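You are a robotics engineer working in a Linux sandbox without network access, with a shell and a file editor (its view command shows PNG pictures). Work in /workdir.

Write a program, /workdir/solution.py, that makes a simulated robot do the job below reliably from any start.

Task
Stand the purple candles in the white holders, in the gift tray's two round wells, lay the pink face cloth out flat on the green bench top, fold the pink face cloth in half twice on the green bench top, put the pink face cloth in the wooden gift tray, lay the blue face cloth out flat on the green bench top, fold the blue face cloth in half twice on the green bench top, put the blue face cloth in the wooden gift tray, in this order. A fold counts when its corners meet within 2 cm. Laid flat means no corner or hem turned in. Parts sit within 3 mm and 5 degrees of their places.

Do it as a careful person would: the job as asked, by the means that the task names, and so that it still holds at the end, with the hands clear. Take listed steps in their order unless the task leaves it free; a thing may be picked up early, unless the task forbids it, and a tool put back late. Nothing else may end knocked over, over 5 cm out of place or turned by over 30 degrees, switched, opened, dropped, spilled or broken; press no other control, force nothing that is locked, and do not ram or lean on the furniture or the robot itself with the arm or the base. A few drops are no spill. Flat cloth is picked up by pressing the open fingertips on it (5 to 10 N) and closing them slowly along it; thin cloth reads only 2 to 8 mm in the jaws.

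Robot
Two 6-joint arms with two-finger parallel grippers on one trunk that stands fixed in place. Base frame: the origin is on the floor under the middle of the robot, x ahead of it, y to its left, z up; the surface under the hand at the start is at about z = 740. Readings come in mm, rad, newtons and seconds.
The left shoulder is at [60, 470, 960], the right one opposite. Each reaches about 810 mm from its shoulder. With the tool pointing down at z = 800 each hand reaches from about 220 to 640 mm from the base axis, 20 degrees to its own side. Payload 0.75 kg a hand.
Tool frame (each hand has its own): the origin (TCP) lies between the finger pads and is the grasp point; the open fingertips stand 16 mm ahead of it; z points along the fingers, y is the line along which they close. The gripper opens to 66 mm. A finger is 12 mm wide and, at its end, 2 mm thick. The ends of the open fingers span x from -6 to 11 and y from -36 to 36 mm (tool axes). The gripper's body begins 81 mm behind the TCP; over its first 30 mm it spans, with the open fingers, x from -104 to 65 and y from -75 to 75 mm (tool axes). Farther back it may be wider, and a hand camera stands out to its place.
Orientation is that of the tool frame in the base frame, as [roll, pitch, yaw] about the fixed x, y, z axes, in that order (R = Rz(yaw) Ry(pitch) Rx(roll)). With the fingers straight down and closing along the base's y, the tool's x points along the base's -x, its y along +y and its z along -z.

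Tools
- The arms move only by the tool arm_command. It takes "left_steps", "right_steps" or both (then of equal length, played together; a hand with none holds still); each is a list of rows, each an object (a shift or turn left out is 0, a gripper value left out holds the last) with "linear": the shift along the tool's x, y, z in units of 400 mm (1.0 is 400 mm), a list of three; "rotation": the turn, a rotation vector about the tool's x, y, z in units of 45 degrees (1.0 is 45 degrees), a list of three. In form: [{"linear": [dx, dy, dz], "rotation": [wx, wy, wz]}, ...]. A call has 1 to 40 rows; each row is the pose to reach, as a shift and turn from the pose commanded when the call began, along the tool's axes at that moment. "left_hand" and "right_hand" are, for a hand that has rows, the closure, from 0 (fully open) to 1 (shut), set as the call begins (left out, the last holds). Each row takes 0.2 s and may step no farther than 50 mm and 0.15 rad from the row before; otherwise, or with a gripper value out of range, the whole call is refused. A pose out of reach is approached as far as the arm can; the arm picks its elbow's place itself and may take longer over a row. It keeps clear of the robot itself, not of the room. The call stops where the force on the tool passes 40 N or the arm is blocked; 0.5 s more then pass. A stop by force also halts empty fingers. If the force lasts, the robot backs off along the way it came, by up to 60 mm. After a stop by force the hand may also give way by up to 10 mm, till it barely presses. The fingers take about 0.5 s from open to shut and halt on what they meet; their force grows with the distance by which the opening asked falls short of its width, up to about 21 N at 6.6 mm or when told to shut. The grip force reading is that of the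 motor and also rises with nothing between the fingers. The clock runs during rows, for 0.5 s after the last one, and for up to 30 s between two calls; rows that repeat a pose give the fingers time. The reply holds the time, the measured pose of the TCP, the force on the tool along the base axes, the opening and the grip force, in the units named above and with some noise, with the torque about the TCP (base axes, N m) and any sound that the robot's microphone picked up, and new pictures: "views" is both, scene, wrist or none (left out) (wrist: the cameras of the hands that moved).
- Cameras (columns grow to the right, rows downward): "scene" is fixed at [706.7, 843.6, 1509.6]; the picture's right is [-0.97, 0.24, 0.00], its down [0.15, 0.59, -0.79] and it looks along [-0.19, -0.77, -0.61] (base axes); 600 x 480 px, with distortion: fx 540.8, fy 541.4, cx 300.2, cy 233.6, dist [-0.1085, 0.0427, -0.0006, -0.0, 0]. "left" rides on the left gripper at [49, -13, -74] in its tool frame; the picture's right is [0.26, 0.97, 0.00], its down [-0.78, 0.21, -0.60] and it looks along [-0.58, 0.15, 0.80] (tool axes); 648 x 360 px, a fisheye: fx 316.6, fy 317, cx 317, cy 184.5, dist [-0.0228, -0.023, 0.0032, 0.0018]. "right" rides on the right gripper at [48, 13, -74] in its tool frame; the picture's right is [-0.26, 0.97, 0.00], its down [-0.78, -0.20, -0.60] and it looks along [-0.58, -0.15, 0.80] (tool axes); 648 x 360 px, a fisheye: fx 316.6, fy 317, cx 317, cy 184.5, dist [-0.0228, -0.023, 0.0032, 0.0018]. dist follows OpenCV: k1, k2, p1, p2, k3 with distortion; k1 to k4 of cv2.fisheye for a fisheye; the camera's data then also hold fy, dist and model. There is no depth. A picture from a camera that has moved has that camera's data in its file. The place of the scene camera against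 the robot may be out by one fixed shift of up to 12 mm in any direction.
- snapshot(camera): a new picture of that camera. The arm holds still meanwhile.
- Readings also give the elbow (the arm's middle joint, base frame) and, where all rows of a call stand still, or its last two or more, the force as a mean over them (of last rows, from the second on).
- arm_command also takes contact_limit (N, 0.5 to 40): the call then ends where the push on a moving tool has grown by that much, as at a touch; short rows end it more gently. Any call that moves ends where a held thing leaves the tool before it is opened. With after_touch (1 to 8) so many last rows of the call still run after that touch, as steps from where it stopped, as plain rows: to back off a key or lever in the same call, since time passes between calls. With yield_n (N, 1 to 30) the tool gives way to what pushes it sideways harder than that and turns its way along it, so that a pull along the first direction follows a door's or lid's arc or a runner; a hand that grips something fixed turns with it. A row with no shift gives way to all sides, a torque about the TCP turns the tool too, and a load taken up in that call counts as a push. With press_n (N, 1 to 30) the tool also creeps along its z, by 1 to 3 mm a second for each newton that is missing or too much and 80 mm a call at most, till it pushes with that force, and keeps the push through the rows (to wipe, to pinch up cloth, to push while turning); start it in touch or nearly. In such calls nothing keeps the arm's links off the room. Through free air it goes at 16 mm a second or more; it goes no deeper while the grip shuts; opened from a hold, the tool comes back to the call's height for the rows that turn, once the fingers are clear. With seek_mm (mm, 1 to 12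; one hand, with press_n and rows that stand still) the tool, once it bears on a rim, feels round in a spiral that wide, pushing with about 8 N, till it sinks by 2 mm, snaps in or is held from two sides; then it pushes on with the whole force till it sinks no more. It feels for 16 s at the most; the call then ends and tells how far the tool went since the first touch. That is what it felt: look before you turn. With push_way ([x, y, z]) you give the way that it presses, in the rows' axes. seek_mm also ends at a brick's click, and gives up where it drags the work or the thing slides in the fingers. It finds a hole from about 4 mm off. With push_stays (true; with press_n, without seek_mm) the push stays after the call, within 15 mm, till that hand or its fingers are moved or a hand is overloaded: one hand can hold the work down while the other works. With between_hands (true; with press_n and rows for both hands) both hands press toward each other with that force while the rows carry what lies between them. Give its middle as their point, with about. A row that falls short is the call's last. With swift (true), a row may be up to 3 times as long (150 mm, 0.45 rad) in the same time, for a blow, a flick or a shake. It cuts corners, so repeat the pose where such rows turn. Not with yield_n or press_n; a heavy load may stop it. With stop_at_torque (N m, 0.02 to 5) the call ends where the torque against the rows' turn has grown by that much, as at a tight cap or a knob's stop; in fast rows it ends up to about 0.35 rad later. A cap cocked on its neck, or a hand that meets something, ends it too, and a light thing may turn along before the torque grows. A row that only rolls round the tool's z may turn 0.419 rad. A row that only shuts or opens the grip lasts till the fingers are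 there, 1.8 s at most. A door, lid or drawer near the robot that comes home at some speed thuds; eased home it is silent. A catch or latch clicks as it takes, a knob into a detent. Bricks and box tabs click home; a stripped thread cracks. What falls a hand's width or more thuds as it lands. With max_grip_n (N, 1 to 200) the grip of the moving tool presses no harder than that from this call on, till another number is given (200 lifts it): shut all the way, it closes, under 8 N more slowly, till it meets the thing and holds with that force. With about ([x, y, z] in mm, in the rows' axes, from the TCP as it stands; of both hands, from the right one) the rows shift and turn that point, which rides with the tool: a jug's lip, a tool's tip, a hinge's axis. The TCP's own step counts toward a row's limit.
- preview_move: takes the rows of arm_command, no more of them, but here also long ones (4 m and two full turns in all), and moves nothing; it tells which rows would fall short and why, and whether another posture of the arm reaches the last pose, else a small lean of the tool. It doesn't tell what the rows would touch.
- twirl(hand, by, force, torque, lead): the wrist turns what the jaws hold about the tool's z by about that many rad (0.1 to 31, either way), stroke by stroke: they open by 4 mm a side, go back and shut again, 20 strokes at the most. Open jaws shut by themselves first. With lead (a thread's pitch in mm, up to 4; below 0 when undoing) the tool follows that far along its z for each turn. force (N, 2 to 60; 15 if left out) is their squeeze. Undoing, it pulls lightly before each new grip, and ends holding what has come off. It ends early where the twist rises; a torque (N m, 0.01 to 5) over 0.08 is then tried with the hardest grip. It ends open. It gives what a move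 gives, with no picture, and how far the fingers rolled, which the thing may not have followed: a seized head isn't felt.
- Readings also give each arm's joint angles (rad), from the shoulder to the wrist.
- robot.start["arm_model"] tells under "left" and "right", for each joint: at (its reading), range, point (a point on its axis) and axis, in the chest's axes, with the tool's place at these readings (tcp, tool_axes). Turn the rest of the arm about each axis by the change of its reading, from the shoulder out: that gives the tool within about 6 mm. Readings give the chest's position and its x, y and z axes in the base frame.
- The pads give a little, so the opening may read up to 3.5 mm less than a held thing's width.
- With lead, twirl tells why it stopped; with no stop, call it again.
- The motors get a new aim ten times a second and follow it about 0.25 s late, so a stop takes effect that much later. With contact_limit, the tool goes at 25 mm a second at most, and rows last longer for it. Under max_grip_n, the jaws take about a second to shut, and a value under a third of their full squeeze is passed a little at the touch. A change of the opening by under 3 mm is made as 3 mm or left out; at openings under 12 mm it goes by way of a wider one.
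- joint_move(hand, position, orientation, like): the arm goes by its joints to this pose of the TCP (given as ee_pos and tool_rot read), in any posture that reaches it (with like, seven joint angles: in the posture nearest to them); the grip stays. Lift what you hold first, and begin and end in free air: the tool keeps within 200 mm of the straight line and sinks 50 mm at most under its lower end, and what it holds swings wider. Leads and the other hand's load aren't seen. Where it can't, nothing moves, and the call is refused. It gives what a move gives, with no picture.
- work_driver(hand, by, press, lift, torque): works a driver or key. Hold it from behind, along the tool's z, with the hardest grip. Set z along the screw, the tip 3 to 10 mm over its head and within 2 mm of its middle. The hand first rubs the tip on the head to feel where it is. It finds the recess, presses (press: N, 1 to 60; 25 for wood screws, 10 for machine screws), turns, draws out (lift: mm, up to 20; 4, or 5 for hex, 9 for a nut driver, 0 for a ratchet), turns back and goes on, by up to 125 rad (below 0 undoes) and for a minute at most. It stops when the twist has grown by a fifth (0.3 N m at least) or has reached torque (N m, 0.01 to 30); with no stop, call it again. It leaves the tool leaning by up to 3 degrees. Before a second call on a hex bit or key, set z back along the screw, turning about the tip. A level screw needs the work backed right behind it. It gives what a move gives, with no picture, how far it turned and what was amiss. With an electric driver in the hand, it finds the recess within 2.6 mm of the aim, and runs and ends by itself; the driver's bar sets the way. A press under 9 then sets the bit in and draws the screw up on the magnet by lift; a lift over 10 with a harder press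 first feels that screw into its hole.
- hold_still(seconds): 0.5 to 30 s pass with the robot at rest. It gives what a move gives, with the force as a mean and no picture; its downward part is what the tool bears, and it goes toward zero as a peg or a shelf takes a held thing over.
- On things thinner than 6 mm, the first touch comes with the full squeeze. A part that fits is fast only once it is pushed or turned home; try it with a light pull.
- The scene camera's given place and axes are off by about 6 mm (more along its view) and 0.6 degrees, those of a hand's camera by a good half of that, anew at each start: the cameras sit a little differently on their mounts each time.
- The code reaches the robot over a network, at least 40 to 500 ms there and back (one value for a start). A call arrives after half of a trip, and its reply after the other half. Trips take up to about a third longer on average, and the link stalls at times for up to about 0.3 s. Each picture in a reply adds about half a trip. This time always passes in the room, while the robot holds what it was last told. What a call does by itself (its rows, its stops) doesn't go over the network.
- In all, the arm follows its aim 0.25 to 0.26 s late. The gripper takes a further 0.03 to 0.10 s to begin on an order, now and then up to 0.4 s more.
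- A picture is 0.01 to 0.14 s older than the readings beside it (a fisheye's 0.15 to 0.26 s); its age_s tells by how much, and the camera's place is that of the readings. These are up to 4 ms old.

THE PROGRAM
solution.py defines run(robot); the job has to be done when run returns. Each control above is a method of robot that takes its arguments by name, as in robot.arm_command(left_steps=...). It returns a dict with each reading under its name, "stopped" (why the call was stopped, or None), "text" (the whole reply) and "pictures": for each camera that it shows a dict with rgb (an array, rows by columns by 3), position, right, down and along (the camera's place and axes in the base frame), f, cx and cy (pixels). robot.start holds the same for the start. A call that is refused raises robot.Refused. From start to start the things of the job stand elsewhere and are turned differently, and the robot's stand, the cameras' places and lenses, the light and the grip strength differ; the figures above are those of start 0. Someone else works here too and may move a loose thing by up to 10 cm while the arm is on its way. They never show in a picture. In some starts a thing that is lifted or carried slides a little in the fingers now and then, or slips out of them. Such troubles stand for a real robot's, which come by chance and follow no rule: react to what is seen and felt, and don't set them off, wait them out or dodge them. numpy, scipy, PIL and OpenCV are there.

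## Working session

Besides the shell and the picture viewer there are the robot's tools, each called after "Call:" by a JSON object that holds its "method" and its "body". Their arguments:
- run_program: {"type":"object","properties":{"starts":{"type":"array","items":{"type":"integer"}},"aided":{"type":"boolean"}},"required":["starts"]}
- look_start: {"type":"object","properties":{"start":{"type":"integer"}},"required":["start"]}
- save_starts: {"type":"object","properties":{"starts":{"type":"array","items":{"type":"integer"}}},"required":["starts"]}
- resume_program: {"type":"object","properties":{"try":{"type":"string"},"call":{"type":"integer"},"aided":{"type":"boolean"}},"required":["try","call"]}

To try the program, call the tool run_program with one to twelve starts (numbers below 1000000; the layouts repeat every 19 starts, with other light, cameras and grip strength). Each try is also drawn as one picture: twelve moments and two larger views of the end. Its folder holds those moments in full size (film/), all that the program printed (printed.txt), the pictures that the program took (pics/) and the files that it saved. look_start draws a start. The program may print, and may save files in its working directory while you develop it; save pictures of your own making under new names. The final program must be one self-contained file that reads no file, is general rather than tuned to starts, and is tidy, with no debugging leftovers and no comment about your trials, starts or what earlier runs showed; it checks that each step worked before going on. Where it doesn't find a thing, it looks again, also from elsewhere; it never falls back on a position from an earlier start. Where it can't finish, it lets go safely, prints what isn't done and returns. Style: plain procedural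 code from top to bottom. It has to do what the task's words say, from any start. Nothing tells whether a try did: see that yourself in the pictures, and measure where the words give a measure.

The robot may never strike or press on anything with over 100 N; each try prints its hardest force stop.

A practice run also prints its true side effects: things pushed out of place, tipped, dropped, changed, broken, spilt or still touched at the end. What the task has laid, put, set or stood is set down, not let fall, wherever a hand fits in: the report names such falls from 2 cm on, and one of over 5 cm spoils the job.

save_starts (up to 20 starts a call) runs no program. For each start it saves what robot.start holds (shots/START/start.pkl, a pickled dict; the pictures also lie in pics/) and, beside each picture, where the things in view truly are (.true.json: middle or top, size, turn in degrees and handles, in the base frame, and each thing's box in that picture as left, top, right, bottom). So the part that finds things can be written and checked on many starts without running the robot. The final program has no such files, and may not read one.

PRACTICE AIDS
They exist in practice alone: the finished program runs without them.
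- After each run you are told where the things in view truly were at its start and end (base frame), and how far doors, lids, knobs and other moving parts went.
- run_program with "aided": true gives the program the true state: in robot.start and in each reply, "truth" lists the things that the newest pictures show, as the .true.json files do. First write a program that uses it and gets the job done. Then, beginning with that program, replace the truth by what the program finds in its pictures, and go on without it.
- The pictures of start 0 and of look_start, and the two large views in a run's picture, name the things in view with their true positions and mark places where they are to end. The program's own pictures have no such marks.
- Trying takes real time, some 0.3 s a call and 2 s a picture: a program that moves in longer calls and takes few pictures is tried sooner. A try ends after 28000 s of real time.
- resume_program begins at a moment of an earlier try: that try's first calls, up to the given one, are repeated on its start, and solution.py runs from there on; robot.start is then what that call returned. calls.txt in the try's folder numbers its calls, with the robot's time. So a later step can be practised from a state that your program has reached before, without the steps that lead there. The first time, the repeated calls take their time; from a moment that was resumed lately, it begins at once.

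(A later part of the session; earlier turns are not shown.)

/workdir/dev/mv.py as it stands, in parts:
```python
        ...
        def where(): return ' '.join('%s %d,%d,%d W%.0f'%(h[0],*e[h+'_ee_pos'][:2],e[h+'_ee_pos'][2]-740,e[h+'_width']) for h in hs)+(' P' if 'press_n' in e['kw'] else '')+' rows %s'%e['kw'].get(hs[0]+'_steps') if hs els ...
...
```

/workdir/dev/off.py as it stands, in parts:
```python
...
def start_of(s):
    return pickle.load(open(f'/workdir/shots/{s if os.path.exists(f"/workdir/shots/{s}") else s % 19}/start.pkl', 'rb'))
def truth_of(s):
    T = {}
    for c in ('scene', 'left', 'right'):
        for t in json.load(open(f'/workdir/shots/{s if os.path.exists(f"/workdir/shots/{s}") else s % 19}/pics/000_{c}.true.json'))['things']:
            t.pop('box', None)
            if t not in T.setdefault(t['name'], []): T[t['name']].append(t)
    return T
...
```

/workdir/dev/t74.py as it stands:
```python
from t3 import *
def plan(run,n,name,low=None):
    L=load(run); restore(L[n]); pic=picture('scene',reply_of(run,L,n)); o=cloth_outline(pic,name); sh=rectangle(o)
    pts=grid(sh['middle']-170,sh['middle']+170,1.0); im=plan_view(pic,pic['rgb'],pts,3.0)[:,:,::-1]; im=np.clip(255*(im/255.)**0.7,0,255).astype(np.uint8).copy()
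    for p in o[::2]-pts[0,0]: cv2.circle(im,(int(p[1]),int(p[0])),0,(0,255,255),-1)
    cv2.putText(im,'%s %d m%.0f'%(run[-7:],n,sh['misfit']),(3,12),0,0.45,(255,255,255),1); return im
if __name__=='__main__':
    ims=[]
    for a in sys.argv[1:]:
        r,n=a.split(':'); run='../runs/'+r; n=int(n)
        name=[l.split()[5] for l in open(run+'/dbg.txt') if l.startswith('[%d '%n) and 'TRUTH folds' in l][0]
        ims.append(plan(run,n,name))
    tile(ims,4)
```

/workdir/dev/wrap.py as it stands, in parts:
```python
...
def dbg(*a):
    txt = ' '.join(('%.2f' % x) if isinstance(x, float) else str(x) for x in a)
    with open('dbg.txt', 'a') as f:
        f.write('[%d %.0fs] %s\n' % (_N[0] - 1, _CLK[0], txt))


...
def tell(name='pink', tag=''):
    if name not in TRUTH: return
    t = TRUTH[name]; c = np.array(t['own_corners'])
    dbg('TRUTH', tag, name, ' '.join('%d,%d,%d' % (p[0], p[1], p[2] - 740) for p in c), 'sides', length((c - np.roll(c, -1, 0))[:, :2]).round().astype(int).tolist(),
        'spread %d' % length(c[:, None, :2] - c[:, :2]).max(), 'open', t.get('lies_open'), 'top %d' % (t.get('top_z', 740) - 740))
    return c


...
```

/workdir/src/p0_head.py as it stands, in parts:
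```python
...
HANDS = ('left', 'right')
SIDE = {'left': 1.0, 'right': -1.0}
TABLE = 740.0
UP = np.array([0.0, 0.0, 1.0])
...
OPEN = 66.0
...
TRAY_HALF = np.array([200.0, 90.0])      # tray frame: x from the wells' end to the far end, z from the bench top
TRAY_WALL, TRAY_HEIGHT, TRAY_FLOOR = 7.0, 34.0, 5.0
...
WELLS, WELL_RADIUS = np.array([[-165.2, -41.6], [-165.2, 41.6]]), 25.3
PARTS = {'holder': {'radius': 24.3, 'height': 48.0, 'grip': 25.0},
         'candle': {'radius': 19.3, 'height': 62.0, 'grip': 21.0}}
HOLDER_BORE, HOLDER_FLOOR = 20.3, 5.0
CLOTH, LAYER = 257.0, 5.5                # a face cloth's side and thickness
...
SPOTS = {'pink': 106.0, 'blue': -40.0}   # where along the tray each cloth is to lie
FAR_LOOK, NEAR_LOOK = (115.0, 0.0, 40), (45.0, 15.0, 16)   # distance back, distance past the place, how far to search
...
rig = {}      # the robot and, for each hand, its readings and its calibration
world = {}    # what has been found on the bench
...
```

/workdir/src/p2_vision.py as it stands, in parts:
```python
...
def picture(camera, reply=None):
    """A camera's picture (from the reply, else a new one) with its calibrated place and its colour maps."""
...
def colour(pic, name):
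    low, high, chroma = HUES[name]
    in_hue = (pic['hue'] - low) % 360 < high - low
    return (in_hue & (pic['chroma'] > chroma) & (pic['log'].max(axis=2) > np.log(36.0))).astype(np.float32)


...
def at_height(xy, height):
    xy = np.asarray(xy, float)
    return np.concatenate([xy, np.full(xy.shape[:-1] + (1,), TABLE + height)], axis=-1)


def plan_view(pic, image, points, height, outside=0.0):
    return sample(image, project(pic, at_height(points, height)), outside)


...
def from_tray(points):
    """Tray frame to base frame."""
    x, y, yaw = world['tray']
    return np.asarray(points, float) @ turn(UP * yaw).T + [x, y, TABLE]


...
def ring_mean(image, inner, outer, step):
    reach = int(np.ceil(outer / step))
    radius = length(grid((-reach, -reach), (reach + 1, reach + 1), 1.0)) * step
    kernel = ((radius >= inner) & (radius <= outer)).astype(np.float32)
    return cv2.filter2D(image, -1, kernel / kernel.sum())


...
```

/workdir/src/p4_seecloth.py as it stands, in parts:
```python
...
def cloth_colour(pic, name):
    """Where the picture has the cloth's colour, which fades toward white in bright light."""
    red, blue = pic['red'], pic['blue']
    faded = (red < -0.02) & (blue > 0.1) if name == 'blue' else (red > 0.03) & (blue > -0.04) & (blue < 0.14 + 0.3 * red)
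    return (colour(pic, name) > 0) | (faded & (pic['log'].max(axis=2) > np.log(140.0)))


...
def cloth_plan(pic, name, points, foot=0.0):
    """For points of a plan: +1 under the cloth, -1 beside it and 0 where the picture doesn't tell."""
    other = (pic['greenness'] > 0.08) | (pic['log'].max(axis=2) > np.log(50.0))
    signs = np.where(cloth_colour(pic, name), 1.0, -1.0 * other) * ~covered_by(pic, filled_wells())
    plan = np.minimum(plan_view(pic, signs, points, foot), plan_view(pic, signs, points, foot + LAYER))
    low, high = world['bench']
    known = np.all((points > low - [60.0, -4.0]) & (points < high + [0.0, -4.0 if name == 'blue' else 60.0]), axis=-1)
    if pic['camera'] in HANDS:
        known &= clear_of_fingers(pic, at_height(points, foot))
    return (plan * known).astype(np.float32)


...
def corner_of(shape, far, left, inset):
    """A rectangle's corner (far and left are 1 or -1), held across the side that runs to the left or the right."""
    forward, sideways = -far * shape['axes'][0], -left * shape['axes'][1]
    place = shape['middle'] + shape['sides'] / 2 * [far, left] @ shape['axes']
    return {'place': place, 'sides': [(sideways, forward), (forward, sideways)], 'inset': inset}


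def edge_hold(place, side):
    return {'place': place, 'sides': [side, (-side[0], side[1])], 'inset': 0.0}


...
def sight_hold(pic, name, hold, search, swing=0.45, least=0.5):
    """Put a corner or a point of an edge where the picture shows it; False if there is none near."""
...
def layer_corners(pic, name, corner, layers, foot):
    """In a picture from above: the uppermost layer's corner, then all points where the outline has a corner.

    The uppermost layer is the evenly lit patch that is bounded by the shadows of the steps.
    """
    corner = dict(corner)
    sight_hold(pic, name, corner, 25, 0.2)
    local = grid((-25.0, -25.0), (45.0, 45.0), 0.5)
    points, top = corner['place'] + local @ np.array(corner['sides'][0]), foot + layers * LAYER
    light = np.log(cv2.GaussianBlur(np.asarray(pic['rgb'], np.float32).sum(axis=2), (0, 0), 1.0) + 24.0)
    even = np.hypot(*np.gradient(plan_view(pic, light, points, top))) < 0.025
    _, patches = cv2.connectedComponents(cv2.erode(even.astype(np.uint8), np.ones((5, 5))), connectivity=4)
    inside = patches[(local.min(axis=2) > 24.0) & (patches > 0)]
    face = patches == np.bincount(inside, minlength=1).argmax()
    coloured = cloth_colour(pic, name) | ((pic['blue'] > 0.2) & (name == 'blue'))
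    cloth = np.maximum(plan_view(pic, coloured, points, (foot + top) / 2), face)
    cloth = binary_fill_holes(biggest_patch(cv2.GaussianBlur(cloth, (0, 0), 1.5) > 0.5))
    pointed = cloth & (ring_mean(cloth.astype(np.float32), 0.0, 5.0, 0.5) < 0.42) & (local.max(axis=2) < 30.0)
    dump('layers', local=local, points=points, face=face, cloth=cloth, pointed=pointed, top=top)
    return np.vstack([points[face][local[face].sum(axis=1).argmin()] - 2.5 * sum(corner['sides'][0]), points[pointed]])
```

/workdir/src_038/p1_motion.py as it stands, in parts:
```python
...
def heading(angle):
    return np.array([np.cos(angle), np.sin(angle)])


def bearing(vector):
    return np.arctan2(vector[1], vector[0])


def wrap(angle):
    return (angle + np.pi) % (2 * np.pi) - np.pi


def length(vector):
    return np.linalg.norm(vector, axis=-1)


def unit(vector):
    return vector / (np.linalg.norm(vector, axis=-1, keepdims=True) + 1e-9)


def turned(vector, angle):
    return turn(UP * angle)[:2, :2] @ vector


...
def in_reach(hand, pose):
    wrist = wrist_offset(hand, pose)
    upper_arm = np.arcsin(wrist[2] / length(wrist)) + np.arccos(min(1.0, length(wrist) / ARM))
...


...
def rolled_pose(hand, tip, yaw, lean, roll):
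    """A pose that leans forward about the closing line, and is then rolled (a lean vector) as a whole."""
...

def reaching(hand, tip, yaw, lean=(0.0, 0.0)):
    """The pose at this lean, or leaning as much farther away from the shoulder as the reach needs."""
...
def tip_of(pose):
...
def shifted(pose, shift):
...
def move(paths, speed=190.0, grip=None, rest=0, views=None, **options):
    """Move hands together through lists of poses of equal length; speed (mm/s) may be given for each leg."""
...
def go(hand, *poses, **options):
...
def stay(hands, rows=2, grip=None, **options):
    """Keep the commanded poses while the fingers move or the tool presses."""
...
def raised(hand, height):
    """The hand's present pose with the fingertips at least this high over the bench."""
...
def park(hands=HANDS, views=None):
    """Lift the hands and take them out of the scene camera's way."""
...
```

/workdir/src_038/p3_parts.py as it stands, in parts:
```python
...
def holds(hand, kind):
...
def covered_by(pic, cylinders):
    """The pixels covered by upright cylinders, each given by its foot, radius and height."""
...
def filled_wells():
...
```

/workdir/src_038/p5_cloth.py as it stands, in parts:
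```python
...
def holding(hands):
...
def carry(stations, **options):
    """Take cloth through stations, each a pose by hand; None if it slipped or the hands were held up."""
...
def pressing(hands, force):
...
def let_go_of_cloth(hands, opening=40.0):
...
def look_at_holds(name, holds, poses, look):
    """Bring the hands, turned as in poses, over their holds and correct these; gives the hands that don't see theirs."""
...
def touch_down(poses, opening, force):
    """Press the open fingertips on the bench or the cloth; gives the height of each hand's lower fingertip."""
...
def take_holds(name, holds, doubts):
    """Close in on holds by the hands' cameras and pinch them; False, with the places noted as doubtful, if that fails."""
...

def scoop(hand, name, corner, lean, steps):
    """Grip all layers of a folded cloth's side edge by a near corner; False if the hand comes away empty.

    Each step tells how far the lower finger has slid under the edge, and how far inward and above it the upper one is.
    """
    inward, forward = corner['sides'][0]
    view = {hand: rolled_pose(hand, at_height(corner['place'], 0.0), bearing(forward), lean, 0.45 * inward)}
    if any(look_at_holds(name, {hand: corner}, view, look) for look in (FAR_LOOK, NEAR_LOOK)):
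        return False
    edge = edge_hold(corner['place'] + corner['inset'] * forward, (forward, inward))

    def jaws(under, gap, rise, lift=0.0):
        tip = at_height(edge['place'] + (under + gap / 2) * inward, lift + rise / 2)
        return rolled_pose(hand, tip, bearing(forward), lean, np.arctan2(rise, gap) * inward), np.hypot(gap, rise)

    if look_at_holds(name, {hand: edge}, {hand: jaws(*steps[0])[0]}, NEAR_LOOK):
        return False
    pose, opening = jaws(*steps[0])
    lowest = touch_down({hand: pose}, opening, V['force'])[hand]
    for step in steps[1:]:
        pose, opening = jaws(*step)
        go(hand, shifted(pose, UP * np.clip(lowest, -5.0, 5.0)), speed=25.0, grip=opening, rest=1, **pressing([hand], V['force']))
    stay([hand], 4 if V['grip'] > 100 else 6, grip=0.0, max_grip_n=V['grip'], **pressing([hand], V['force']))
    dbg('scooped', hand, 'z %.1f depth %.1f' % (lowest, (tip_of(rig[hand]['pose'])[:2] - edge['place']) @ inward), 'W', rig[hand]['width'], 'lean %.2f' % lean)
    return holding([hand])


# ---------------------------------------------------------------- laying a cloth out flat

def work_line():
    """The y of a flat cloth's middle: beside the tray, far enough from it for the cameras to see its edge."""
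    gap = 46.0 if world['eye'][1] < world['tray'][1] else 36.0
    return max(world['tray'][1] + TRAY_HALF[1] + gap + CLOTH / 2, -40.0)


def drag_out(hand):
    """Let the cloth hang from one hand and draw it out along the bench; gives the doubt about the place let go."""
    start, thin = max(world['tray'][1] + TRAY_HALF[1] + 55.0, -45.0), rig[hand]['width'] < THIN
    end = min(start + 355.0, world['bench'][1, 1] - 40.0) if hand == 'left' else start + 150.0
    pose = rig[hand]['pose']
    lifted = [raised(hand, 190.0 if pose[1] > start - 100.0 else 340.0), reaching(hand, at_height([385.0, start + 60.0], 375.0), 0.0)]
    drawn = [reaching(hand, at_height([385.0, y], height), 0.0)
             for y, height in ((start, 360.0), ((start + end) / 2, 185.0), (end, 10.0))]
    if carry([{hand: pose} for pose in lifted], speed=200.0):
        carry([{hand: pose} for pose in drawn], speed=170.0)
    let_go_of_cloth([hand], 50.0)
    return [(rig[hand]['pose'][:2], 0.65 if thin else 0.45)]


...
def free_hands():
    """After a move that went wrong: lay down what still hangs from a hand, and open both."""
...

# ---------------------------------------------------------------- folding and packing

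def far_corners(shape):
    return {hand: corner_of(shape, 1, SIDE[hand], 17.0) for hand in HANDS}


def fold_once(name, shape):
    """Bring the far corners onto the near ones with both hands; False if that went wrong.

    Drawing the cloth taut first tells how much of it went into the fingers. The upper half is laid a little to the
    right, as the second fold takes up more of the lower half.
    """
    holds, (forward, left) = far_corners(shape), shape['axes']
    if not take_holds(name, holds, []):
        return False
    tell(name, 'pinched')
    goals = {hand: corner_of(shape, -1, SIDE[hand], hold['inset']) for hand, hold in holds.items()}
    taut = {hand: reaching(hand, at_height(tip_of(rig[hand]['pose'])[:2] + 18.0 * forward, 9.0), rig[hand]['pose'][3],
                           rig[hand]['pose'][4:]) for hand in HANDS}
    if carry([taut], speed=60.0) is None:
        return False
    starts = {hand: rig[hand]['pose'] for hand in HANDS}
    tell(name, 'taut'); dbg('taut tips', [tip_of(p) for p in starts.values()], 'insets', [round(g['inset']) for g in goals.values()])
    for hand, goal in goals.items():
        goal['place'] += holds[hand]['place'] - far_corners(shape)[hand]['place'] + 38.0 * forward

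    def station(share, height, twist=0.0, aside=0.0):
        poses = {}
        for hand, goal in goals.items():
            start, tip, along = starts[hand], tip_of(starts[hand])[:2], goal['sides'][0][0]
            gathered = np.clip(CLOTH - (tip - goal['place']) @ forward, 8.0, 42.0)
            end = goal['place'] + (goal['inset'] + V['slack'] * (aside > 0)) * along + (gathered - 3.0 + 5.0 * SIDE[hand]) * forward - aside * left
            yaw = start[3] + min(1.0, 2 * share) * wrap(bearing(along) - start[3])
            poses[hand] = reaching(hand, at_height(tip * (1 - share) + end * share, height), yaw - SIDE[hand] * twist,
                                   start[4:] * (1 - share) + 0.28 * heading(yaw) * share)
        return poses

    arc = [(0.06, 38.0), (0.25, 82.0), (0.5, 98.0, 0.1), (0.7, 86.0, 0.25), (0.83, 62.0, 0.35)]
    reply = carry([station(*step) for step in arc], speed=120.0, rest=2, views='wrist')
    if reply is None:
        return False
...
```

View /workdir/view/a.png

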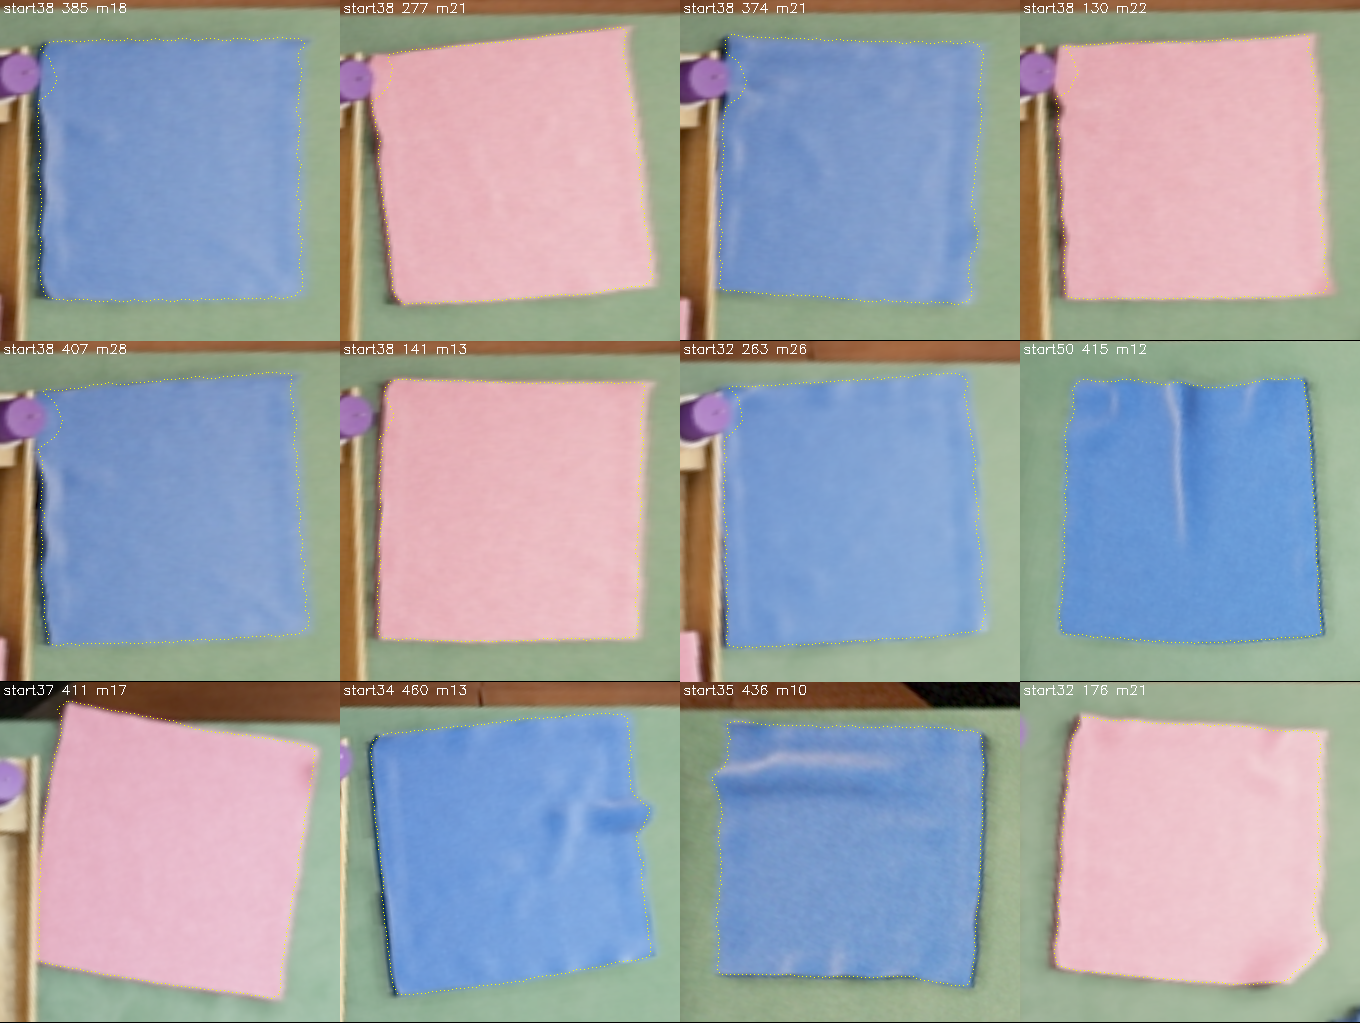

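```bash
cd /workdir && python3 - <<'EOF'
p='src/p4_seecloth.py'; s=open(p).read()
s=s.replace('''    signs = np.where(cloth_colour(pic, name), 1.0, -1.0 * other) * ~covered_by(pic, filled_wells())
''','''    hidden = covered_by(pic, filled_wells()) & (cv2.erode(colour(pic, name), np.ones((3, 3))) == 0)
    signs = np.where(cloth_colour(pic, name), 1.0, -1.0 * other) * ~hidden
''')
s=s.replace('''    corner = dict(corner)
    sight_hold(pic, name, corner, 25, 0.2)
''','''    corner = dict(corner)
    sight_hold(pic, name, corner, 45, 0.2)
''')
s=s.replace('''    pointed = cloth & (ring_mean(cloth.astype(np.float32), 0.0, 5.0, 0.5) < 0.42) & (local.max(axis=2) < 30.0)
''','''    pointed = (ring_mean(cloth.astype(np.float32), 0.0, 5.0, 0.5) < 0.42) & (local.max(axis=2) < 30.0)
    pointed &= ring_mean(plan_view(pic, pic['dark'], points, top), 0.0, 5.0, 0.5) < 0.15
    pointed = cloth & (pointed | (local.min(axis=2) < -22.0))
''')
open(p,'w').write(s)
EOF
cd dev; python3 t74.py 038_start38:385 038_start38:277 038_start38:374 038_start38:130 038_start38:407 038_start38:141 038_start32:263 038_start38:439; cp ../view/a.png ../view/b.png;  python3 t73.py stack | tail -2
```

```text
0 39 vs visible 2.8 1.9 [-14, -4, -4, 0, 1, 1, 1, 1, 1, 2, 2, 2, 2, 2, 2, 2, 2, 3, 3, 3, 3, 3, 3, 3, 3, 3, 3, 3, 4, 4, 4, 4, 4, 4, 5, 5, 5, 6, 9]
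1 37 vs visible 1.4 1.4 [-11, -6, -5, -4, 0, 0, 0, 0, 1, 1, 1, 1, 1, 1, 1, 1, 1, 1, 1, 2, 2, 2, 2, 2, 2, 2, 2, 3, 3, 3, 4, 4, 4, 4, 5, 5, 34]
```

View /workdir/view/b.png

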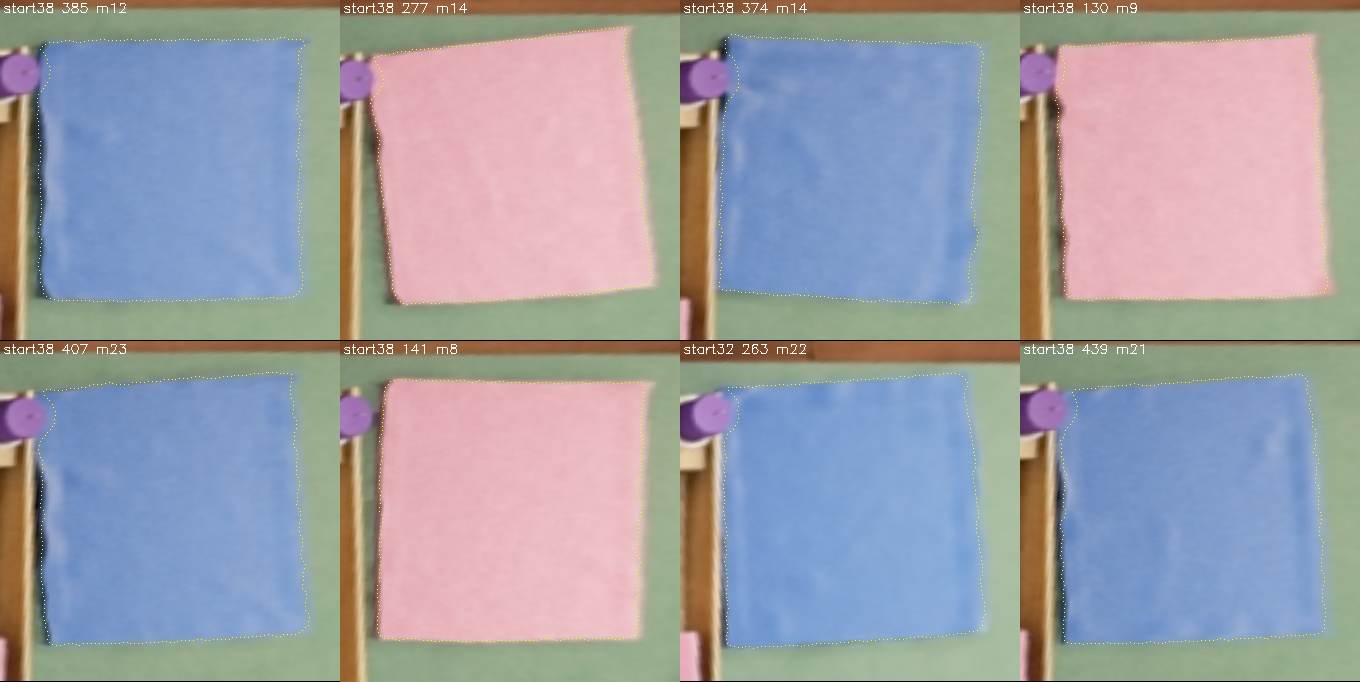

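```bash
cd /workdir/dev && python3 - <<'EOF'
from off import *
import collections
D=collections.defaultdict(list)
for d in sorted(os.listdir('../shots'),key=int):
    s=int(d); st=start_of(s); e=np.array(st['pictures']['scene']['position']); T=truth_of(s)
    k=[k for k in T if 'tray' in k][0]; t=T[k][0]; m=np.array(t.get('middle',t.get('top')))
    c=np.array([m[0]-165,m[1]+61,812]); hid=c[1]+(c[1]-e[1])*72/(e[2]-812)
    D[s%19].append((int(m[1]),int(e[1]),int(hid-m[1]-90)))
for k in sorted(D): print(k,D[k])
EOF
cd ..; for s in 38 32; do grep -B1 "SHAPE 0" runs/038_start$s/dbg.txt | grep "open 1.00" | cut -c1-100; grep "tray \[" runs/038_start$s/dbg.txt | tail -1; done
```

```text
0 [(-290, 843, -139), (-290, 981, -108), (-290, -668, 6), (-290, -707, 9), (-290, -969, 18)]
1 [(-290, 869, -154), (-290, -844, 37), (-290, -645, 3), (-290, -1172, 16), (-290, -731, 13), (-290, -659, 4)]
2 [(-190, 738, -98), (-190, 875, -121), (-190, -1050, 45), (-190, 926, -131), (-190, -927, 24)]
3 [(-290, 697, -104), (-290, -823, 28), (-290, -836, 36), (-290, -847, 32), (-290, -847, 36)]
4 [(-190, -773, 49), (-190, 945, -147), (-190, 745, -100), (-190, -959, 32), (-190, 769, -104)]
5 [(-290, -949, 16), (-290, -808, 4), (-290, -631, 1), (-290, 837, -132), (-290, -996, 22), (-290, -991, 23)]
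6 [(-290, 799, -130), (-290, -892, 50), (-290, -763, 20), (-290, 820, -142), (-290, 681, -105)]
7 [(-290, -678, 9), (-290, -897, 13), (-290, 830, -147), (-290, -683, 9), (-290, -841, 42)]
8 [(-190, -644, 18), (-190, -687, 25), (-190, -716, 30), (-190, -620, 13), (-190, -628, 14)]
9 [(-190, 1055, -107), (-190, -737, 34), (-190, -494, -1), (-190, -656, 20), (-190, 996, -166)]
10 [(-240, -610, 6), (-240, 860, -138), (-240, 837, -128), (-240, 835, -134), (-240, -1050, 42)]
11 [(-290, 844, -150), (-290, -874, 11), (-290, 608, -98), (-290, -843, 45), (-290, 770, -124)]
12 [(-340, 853, -152), (-340, -1186, 41), (-340, 714, -118), (-340, -872, 25), (-340, 828, -145)]
13 [(-290, -603, 0), (-290, -760, 19), (-290, -775, 19), (-290, -828, 35), (-290, -904, 51)]
14 [(-290, 843, -139), (-290, -1191, 56), (-290, -570, -3), (-290, -1140, 44), (-290, -855, 36)]
15 [(-290, -1146, 44), (-290, -850, 35), (-290, -775, 20), (-290, -793, 24), (-290, -664, 6)]
16 [(-190, -775, 41), (-190, 854, -120), (-190, -799, 45), (-190, -507, 0), (-190, -720, 27), (-190, -784, 42)]
17 [(-290, -624, 0), (-290, 904, -155), (-290, -842, 36), (-290, -1176, 49), (-290, -676, 7), (-290, -1017, 25)]
18 [(-290, 638, -95), (-290, 905, -155), (-290, 687, -103), (-290, 892, -155), (-290, -698, 8)]
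[130 318s] TRUTH folds 0 pink 274,87,8 286,-165,8 535,-155,3 530,100,11 sides [252, 249, 255, 256] s
[141 346s] TRUTH folds 0 pink 533,99,3 532,-158,4 276,-149,9 279,107,9 sides [257, 256, 256, 254] sp
[277 750s] TRUTH folds 0 pink 292,-172,9 537,-146,10 520,111,3 264,81,9 sides [246, 258, 258, 255] s
[299 810s] TRUTH folds 0 pink 556,-127,3 304,-155,3 276,95,11 528,129,4 sides [254, 252, 254, 258] s
[374 1029s] TRUTH folds 0 blue 282,84,5 539,70,4 523,-187,4 273,-167,3 sides [257, 257, 251, 251] sp
[385 1058s] TRUTH folds 0 blue 537,93,3 283,92,11 285,-162,7 538,-164,11 sides [254, 254, 253, 257] 
[396 1087s] TRUTH folds 0 blue 272,83,8 528,103,3 542,-153,3 293,-170,5 sides [257, 256, 250, 254] s
[407 1116s] TRUTH folds 0 blue 529,93,3 275,75,12 291,-178,7 541,-164,4 sides [255, 254, 250, 257] s
[439 1212s] TRUTH folds 0 blue 281,73,3 301,-178,12 547,-168,3 538,90,5 sides [252, 246, 258, 258] s
[338 924s] in tray [129.9 137.9] misfit 7 [-7.6 15.1]
[263 727s] TRUTH folds 0 blue 534,-165,3 279,-176,6 261,72,4 517,93,3 sides [255, 249, 257, 259] spr
[274 758s] TRUTH folds 0 blue 274,-137,11 527,-161,8 550,93,3 306,115,14 sides [254, 255, 245, 254] 
[418 1198s] in tray [129.7 136.9] misfit 9 [-15.3   9.7]
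```

```bash
cd /workdir && python3 - <<'EOF'
p='src/p5_cloth.py'; s=open(p).read()

a=s.index('def scoop('); b=s.index('# ---------------------------------------------------------------- laying a cloth out flat')
s=s[:a]+'''def scoop(hand, name, corner, layers, lean, force, steps):
    """Grip all layers of a folded cloth's side edge by a near corner; False if the fingers haven't got them all.

    Each step tells how far the lower finger has slid under the edge, and how far inward and above it the upper one is.
    """
    inward, forward = corner['sides'][0]
    view = {hand: rolled_pose(hand, at_height(corner['place'], 0.0), bearing(forward), lean, 0.45 * inward)}
    if any(look_at_holds(name, {hand: corner}, view, look) for look in (FAR_LOOK, NEAR_LOOK)):
        return False
    edge = edge_hold(corner['place'] + corner['inset'] * forward, (forward, inward))

    def jaws(under, gap, rise):
        tip = at_height(edge['place'] + (under + gap / 2) * inward, rise / 2)
        return rolled_pose(hand, tip, bearing(forward), lean, np.arctan2(rise, gap) * inward), np.hypot(gap, rise)

    if look_at_holds(name, {hand: edge}, {hand: jaws(*steps[0])[0]}, NEAR_LOOK):
        return False
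    first, widest = jaws(*steps[0])
    lowest = touch_down({hand: first}, widest, force)[hand]
    for step in steps[1:]:
        pose, opening = jaws(*step)
        go(hand, shifted(pose, UP * np.clip(lowest, -5.0, 5.0)), speed=25.0, grip=opening, rest=1, **pressing([hand], force))
    stay([hand], 4, grip=0.0, **pressing([hand], force))
    dbg('scooped', hand, 'z %.1f depth %.1f' % (lowest, (tip_of(rig[hand]['pose'])[:2] - edge['place']) @ inward), 'W', rig[hand]['width'], 'lean %.2f' % lean)
    if holding([hand]) and rig[hand]['width'] > 1.6 * layers:
        return True
    go(hand, shifted(first, UP * 8.0), speed=50.0, grip=widest)
    return False


'''+s[b:]

a=s.index('def work_line('); b=s.index('def drag_out(')
s=s[:a]+'''def work_line():
    """The y of a flat cloth's middle: beside the tray, where the candles don't hide its edge from the scene camera."""
    candle = from_tray(np.r_[WELLS[1], TRAY_FLOOR + HOLDER_FLOOR + PARTS['candle']['height']])
    ray = candle - world['eye']
    hidden = candle[1] + ray[1] * (TABLE - candle[2]) / ray[2]
    return max(world['tray'][1] + TRAY_HALF[1] + 36.0, hidden + 40.0, -168.0) + CLOTH / 2


'''+s[b:]

a=s.index('# ---------------------------------------------------------------- folding and packing')
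s=s[:a]+'''# ---------------------------------------------------------------- folding and packing

def look_down_on(name, corners, layers, foot=0.0):
    """Look from right above at near corners of a folded cloth; gives the corners of the layers that show at each."""
    paths = {}
    for hand, corner in corners.items():
        yaw = bearing(corner['sides'][0][1]) - 0.9 * SIDE[hand]
        tip = at_height(corner['place'] + turned([10.0, 13.0 * SIDE[hand]], yaw), 100.0)
        paths[hand] = [raised(hand, 100.0), reaching(hand, tip, yaw, -0.12 * heading(yaw))]
    reply = move(paths, speed=170.0, grip=OPEN, rest=2, views='wrist')
    return {hand: layer_corners(picture(hand, reply), name, corner, layers, foot) for hand, corner in corners.items()}


def lowest_corner(points):
    """Of the corners that two layers show, that of the lower one."""
    return points[length(points - points[0]).argmax()]


def corners_meet(points, margin):
    """Whether corners lie as close as a fold needs them, with a margin that shrinks as the work on a cloth goes on."""
    dbg('MEET', length(points[:, None] - points).max(), MEET - margin + world['leeway'])
    return length(points[:, None] - points).max() < MEET - margin + world['leeway']


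def correction(aim):
    """What to add to an aim (forward, left), by how the folds made with it so far came to lie."""
    return -sum(world['misses'][aim], np.zeros(2)) / (len(world['misses'][aim]) + 0.8)


def note_miss(aim, miss):
    dbg('MISS', aim, miss, 'with', correction(aim))
    world['misses'][aim].append(np.clip(miss, -15.0, 15.0) - correction(aim))


def far_corners(shape):
    return {hand: corner_of(shape, 1, SIDE[hand], 17.0) for hand in HANDS}


def fold_once(name, shape):
    """Bring the far corners onto the near ones with both hands; False unless they are then seen to meet.

    Drawing the cloth taut first tells how much of it went into the fingers. The upper half is laid a little slack,
    as it becomes the inner one in the second fold, which takes up less cloth.
    """
    holds, (forward, left) = far_corners(shape), shape['axes']
    if not take_holds(name, holds, []):
        return False
    tell(name, 'pinched')
    goals = {hand: corner_of(shape, -1, SIDE[hand], hold['inset']) for hand, hold in holds.items()}
    extra = {hand: 2.0 * np.clip(rig[hand]['width'], 2.0, 4.5) - 10.0 + 3.0 * SIDE[hand] for hand in HANDS}
    taut = {hand: reaching(hand, at_height(tip_of(rig[hand]['pose'])[:2] + 18.0 * forward, 9.0), rig[hand]['pose'][3],
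                           rig[hand]['pose'][4:]) for hand in HANDS}
    if carry([taut], speed=60.0) is None:
        return False
    starts = {hand: rig[hand]['pose'] for hand in HANDS}
    tell(name, 'taut')
    for hand, goal in goals.items():
        goal['place'] += holds[hand]['place'] - far_corners(shape)[hand]['place'] + 38.0 * forward

    def station(share, height, twist=0.0, slack=0.0):
        poses = {}
        for hand, goal in goals.items():
            start, tip, along = starts[hand], tip_of(starts[hand])[:2], goal['sides'][0][0]
            gathered = np.clip(CLOTH - (tip - goal['place']) @ forward, 8.0, 42.0)
            end = (goal['place'] + goal['inset'] * along + (gathered + extra[hand]) * forward
                   + slack * (25.0 * along - 3.5 * left) + correction(hand) @ shape['axes'])
            yaw = start[3] + min(1.0, 2 * share) * wrap(bearing(along) - start[3])
            poses[hand] = reaching(hand, at_height(tip * (1 - share) + end * share, height), yaw - SIDE[hand] * twist,
                                   start[4:] * (1 - share) + 0.28 * heading(yaw) * share)
        return poses

    arc = [(0.06, 38.0), (0.25, 82.0), (0.5, 98.0, 0.1), (0.7, 86.0, 0.25), (0.83, 62.0, 0.35)]
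    reply = carry([station(*step) for step in arc], speed=120.0, rest=2, views='wrist')
    if reply is None:
        return False
    for hand, goal in goals.items():
        sight_hold(picture(hand, reply), name, goal, 26, 0.2, 0.7)
    tell(name, 'arc'); dbg('goals', [g['place'] for g in goals.values()], 'gathered', [round(CLOTH - (tip_of(starts[h])[:2] - g['place']) @ forward) for h, g in goals.items()])
    if carry([station(0.96, 28.0, 0.0, 1.0), station(1.0, 13.0, 0.0, 1.0)], speed=60.0, rest=1) is None:
        return False
    tell(name, 'down')
    let_go_of_cloth(HANDS, 30.0)
    seen = look_down_on(name, goals, 2)
    tell(name, 'look1')
    for hand, points in seen.items():
        note_miss(hand, shape['axes'] @ (points[0] - lowest_corner(points)) - OFFSETS[hand])
    return all([corners_meet(points, 1.0) for points in seen.values()])


def fold_again(name, shape):
    """Draw the strip to the left and turn its left half over like a page; False unless all corners are seen to meet."""
    hand, lean, held = 'left', 0.15, corner_of(shape, -1, 1, 38.0)
    if not scoop(hand, name, held, 2, lean, 5.5, [(-9.0, 45.0, 6.5)]):
        return False
    tip, span, inset = tip_of(rig[hand]['pose'])[:2], CLOTH - 33.0, held['inset']

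    def page(place, height, roll, axis, twist=0.0):
        yaw = bearing(axis) - np.pi / 2 - twist
        return {hand: rolled_pose(hand, at_height(place, height), yaw, lean - 0.5 * twist, roll * axis)}

    x, axis = max(tip[0], 350.0), heading(np.pi / 2 - 0.07)
    nearest = next((y for y in np.arange(0.0, 200.0, 5.0) if in_reach(hand, page([x, y], 25.0, 0.5, axis)[hand])), 200.0)
    start = np.array([x, max(nearest + span - 15.0, world['tray'][1] + 215.0 + span, tip[1] + 25.0)])
    reply = carry([{hand: shifted(rig[hand]['pose'], UP * 14.0)}, page(start, 20.0, -0.45, axis)], speed=120.0, rest=1, views='scene')
    if reply is None:
        return False
    start, forward = tip_of(rig[hand]['pose'])[:2], turned(axis, -np.pi / 2)
    corner = {'place': start - span * axis - inset * forward, 'sides': [(axis, forward), (forward, axis)], 'inset': inset}
    sight_hold(picture('scene', reply), name, corner, 60, 0.3)
    tell(name, 'dragged')
    dbg('tail', corner['place'], 'W', rig[hand]['width'], 'tip', tip_of(rig[hand]['pose']))
    watch = {'right': dict(corner)}
    lower = look_down_on(name, watch, 2)['right']
    tell(name, 'before'); dbg('lower', lower[0], lowest_corner(lower))
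    park(['right'])

    def station(share, height, roll, twist=0.0, back=0.0):
        line = start - corner['place']
        along = turned(unit(line), np.arcsin(inset / length(line)))
        axes = np.array([turned(along, -np.pi / 2), along])
        end = corner['place'] + ([inset + 7.0, 30.0] + correction('page')) @ axes
        return page(start + share * (end - start) - back * axes[0], height, roll, along, twist)

    arc = [(0.06, 42.0, -0.3), (0.25, 78.0, -0.1), (0.5, 92.0, 0.2, 0.1, 9.0), (0.66, 84.0, 0.35, 0.2, 17.0),
           (0.8, 66.0, 0.4, 0.3, 24.0)]
    reply = carry([station(*step) for step in arc], speed=120.0, rest=2, views='wrist')
    if reply is None:
        return False
    sight_hold(picture(hand, reply), name, corner, 22, 0.2, 0.55)
    tell(name, 'arc2')
    if carry([station(0.94, 46.0, 0.45, 0.0, 4.0), station(1.0, 36.0, 0.45)], speed=60.0, rest=1) is None:
        return False
    dbg('fold 2 at', tip_of(rig[hand]['pose']), 'W', rig[hand]['width'], 'edge', corner['place'])
    stay([hand], 2, grip=58.0)
    go(hand, station(1.08, 60.0, 0.4)[hand], station(1.1, 90.0, 0.3)[hand], speed=80.0)
    park([hand])
    upper = look_down_on(name, watch, 4)['right']
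    tell(name, 'look2'); dbg('upper', upper[0], lowest_corner(upper))
    note_miss('page', np.array([forward, axis]) @ (upper[0] - lowest_corner(lower)) - OFFSETS['page'])
    return corners_meet(np.vstack([lower, upper]), 1.5)


def put_in_tray(name, shape):
    """Carry the folded cloth by its open edge and lay it in the tray; False if it didn't get there."""
    hand, corner, (forward, inward) = 'right', corner_of(shape, -1, -1, 42.0), shape['axes']
    rise = [(8.0, 22.0, 0.75), (32.0, 68.0, 0.7), (62.0, 117.0, 0.7), (62.0, 165.0, 0.7)]
    way = [(48.0, 165.0, 0.7), (43.0, 117.0, 0.7), (3.0, 72.0, 0.56), (-28.0, 38.0, 0.42), (-42.0, 22.0, 0.42)]
    yaw = world['tray'][2]

    def lifted(inside, height, roll, lean):
        tip = at_height(corner['place'] + corner['inset'] * forward + inside * inward, height)
        return rolled_pose(hand, tip, bearing(forward), lean, roll * inward)

    def station(across, height, roll, lean):
        tip = from_tray([SPOTS[name] + 8.0 - shape['sides'][0] / 2 + corner['inset'], across, height])
        return rolled_pose(hand, tip, yaw, lean, roll * heading(yaw + np.pi / 2))

    def reaches(lean):
        poses = [lifted(45.0 + inside, height, roll, lean) for inside, height, roll in [(-15.0, 10.0, 0.37)] + rise]
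        return all(in_reach(hand, pose) for pose in poses + [station(*step, lean) for step in way])

    lean = next(filter(reaches, np.arange(-0.2, 0.7, 0.05)), 0.7)
    if not scoop(hand, name, corner, 4, lean, 6.0, [(-9.0, 49.0, 24.0), (12.0, 28.0, 23.0), (25.0, 15.0, 16.0)]):
        return False
    tell(name, 'scooped')
    depth = (tip_of(rig[hand]['pose'])[:2] - corner['place']) @ inward
    up = [{hand: lifted(depth + inside, height, roll, lean)} for inside, height, roll in rise]
    down = [{hand: station(*step, lean)} for step in way]
    if not (carry(up[:2], speed=80.0, rest=2) and carry(up[2:] + down[:1], speed=120.0, rest=2)
            and carry(down[1:], speed=80.0, rest=1)):
        return False
    stay([hand], 2, grip=34.0)
    go(hand, station(-58.0, 50.0, 0.37, lean), station(-72.0, 100.0, 0.4, lean), speed=80.0)
    return True


def take_out(shape):
    """Pinch a cloth in the tray by its uppermost corner and draw it out on the bench again."""
    tip = at_height(corner_of(shape, -1, -1, 0.0)['place'] + [30.0, 42.0] @ shape['axes'], 18.0)
    go('right', raised('right', 110.0), reaching('right', tip + UP * 90.0, world['tray'][2]))
    touch_down({'right': reaching('right', tip, world['tray'][2])}, 62.0, 7.0)
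    stay(['right'], 7, grip=0.0, max_grip_n=7.0, **pressing(['right'], 7.0))
    stay(['right'], 2, grip=0.0, max_grip_n=200.0)
    dbg('take out', 'W', rig['right']['width'])
    return drag_out('right') if holding(['right']) else free_hands()
'''
open(p,'w').write(s)
EOF
grep -h "in tray" runs/038_start*/dbg.txt | cut -d']' -f2- | sort | head -60
```

```text
 in tray [122.7 130. ] misfit 17 [-10.8  10.7]
 in tray [125.6 130. ] misfit 13 [-13.1  16.6]
 in tray [125.7 123.4] misfit 15 [-7.4 -8.6]
 in tray [126.  115.5] misfit 13 [-3.5 -2.9]
 in tray [126.7 135.1] misfit 7 [-8.5  6.6]
 in tray [126.8 128.3] misfit 11 [-21.6   2.3]
 in tray [127.1 110.6] misfit 20 [-6.8 10.1]
 in tray [127.2 136.8] misfit 9 [-10.2   7. ]
 in tray [127.7 131. ] misfit 10 [-2.1  5. ]
 in tray [127.7 142.4] misfit 12 [-11.4  10. ]
 in tray [128.  138.1] misfit 15 [-19.1  10.4]
 in tray [128.1 119.4] misfit 9 [-7.7 10.5]
 in tray [128.3 130.9] misfit 11 [-8.8 15.5]
 in tray [128.3 132.2] misfit 12 [-9.  12.6]
 in tray [128.4 135.2] misfit 6 [-12.7  10.1]
 in tray [128.7 139.1] misfit 9 [-16.    7.2]
 in tray [128.8 130.1] misfit 10 [-12.7  -1.2]
 in tray [128.8 135. ] misfit 9 [-7.8 13.9]
 in tray [128.9 122.9] misfit 10 [-12.6  -6.3]
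 in tray [128.9 128.5] misfit 8 [-12.   12.3]
 in tray [129.2 140.7] misfit 18 [-7.2 17.7]
 in tray [129.2 142.8] misfit 11 [-8.5 14.5]
 in tray [129.7 124.5] misfit 10 [-9.8 26.6]
 in tray [129.7 136.9] misfit 9 [-15.3   9.7]
 in tray [129.9 131.2] misfit 9 [-14.    3.6]
 in tray [129.9 137.9] misfit 7 [-7.6 15.1]
 in tray [130.6 139.5] misfit 10 [-17.2   3.6]
 in tray [130.9 125. ] misfit 10 [-21.6 -10.8]
 in tray [131.4 135.3] misfit 9 [-2.  14.8]
 in tray [131.9 120.9] misfit 25 [-25.8   1.3]
 in tray [132.  134.1] misfit 8 [-6.9 10. ]
 in tray [132.4 135.4] misfit 20 [-18.1  -6.9]
 in tray [132.9 133.9] misfit 32 [ 1.7 22.3]
 in tray [133.3 130.9] misfit 24 [-14.8   6.2]
 in tray [133.5 134.4] misfit 11 [-13.2  -3.4]
 in tray [133.5 144.3] misfit 14 [-0.3  5.4]
 in tray [135.3 130.3] misfit 10 [-10.1  10.7]
 in tray [135.6 132.7] misfit 9 [-18.8  -0.3]
```

```bash
cd /workdir && grep -l "CANDLES DONE" runs/0[23]*_start*/dbg.txt | cut -d/ -f2 | cut -c1-3 | uniq -c | tr '\n' ' '; echo; grep -H "could not be stood\|does not find" runs/0[23]*_start*/dbg.txt | cut -c1-150; for r in 026 027 028 029 030 031 032 033 034 035 036 037 038; do echo -n "$r: "; for d in runs/${r}_start*; do [ -f $d/dbg.txt ] && echo -n "$(grep -c '\] stand ' $d/dbg.txt) "; done; echo; done; grep -h SOUND runs/0[23]*_start*/dbg.txt | cut -d']' -f2- | sort | uniq -c
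```

```text
     10 029       9 031      12 036      11 037      12 038 
runs/029_start14/dbg.txt:    raise GiveUp('a %s could not be stood in its place' % kind)
runs/029_start14/dbg.txt:<run_path>.GiveUp: a candle could not be stood in its place
runs/029_start15/dbg.txt:    raise GiveUp('a %s could not be stood in its place' % kind)
runs/029_start15/dbg.txt:<run_path>.GiveUp: a holder could not be stood in its place
runs/031_start20/dbg.txt:    raise GiveUp('a %s could not be stood in its place' % kind)
runs/031_start20/dbg.txt:<run_path>.GiveUp: a holder could not be stood in its place
runs/031_start36/dbg.txt:    raise GiveUp('a %s could not be stood in its place' % kind)
runs/031_start36/dbg.txt:<run_path>.GiveUp: a holder could not be stood in its place
runs/037_start30/dbg.txt:    raise GiveUp('a %s could not be stood in its place' % kind)
runs/037_start30/dbg.txt:<run_path>.GiveUp: a holder could not be stood in its place
026: 0 
027: 0 
028: 0 
029: 6 5 7 5 11 3 11 6 6 6 7 9 
030: 0 
031: 0 8 7 7 6 7 8 7 5 6 0 8 
032: 
033: 
034: 
035: 
036: 8 6 5 7 8 7 8 6 7 5 9 8 
037: 9 7 8 6 7 6 8 8 7 8 5 6 
038: 6 7 8 7 7 7 6 5 5 8 7 5 
```

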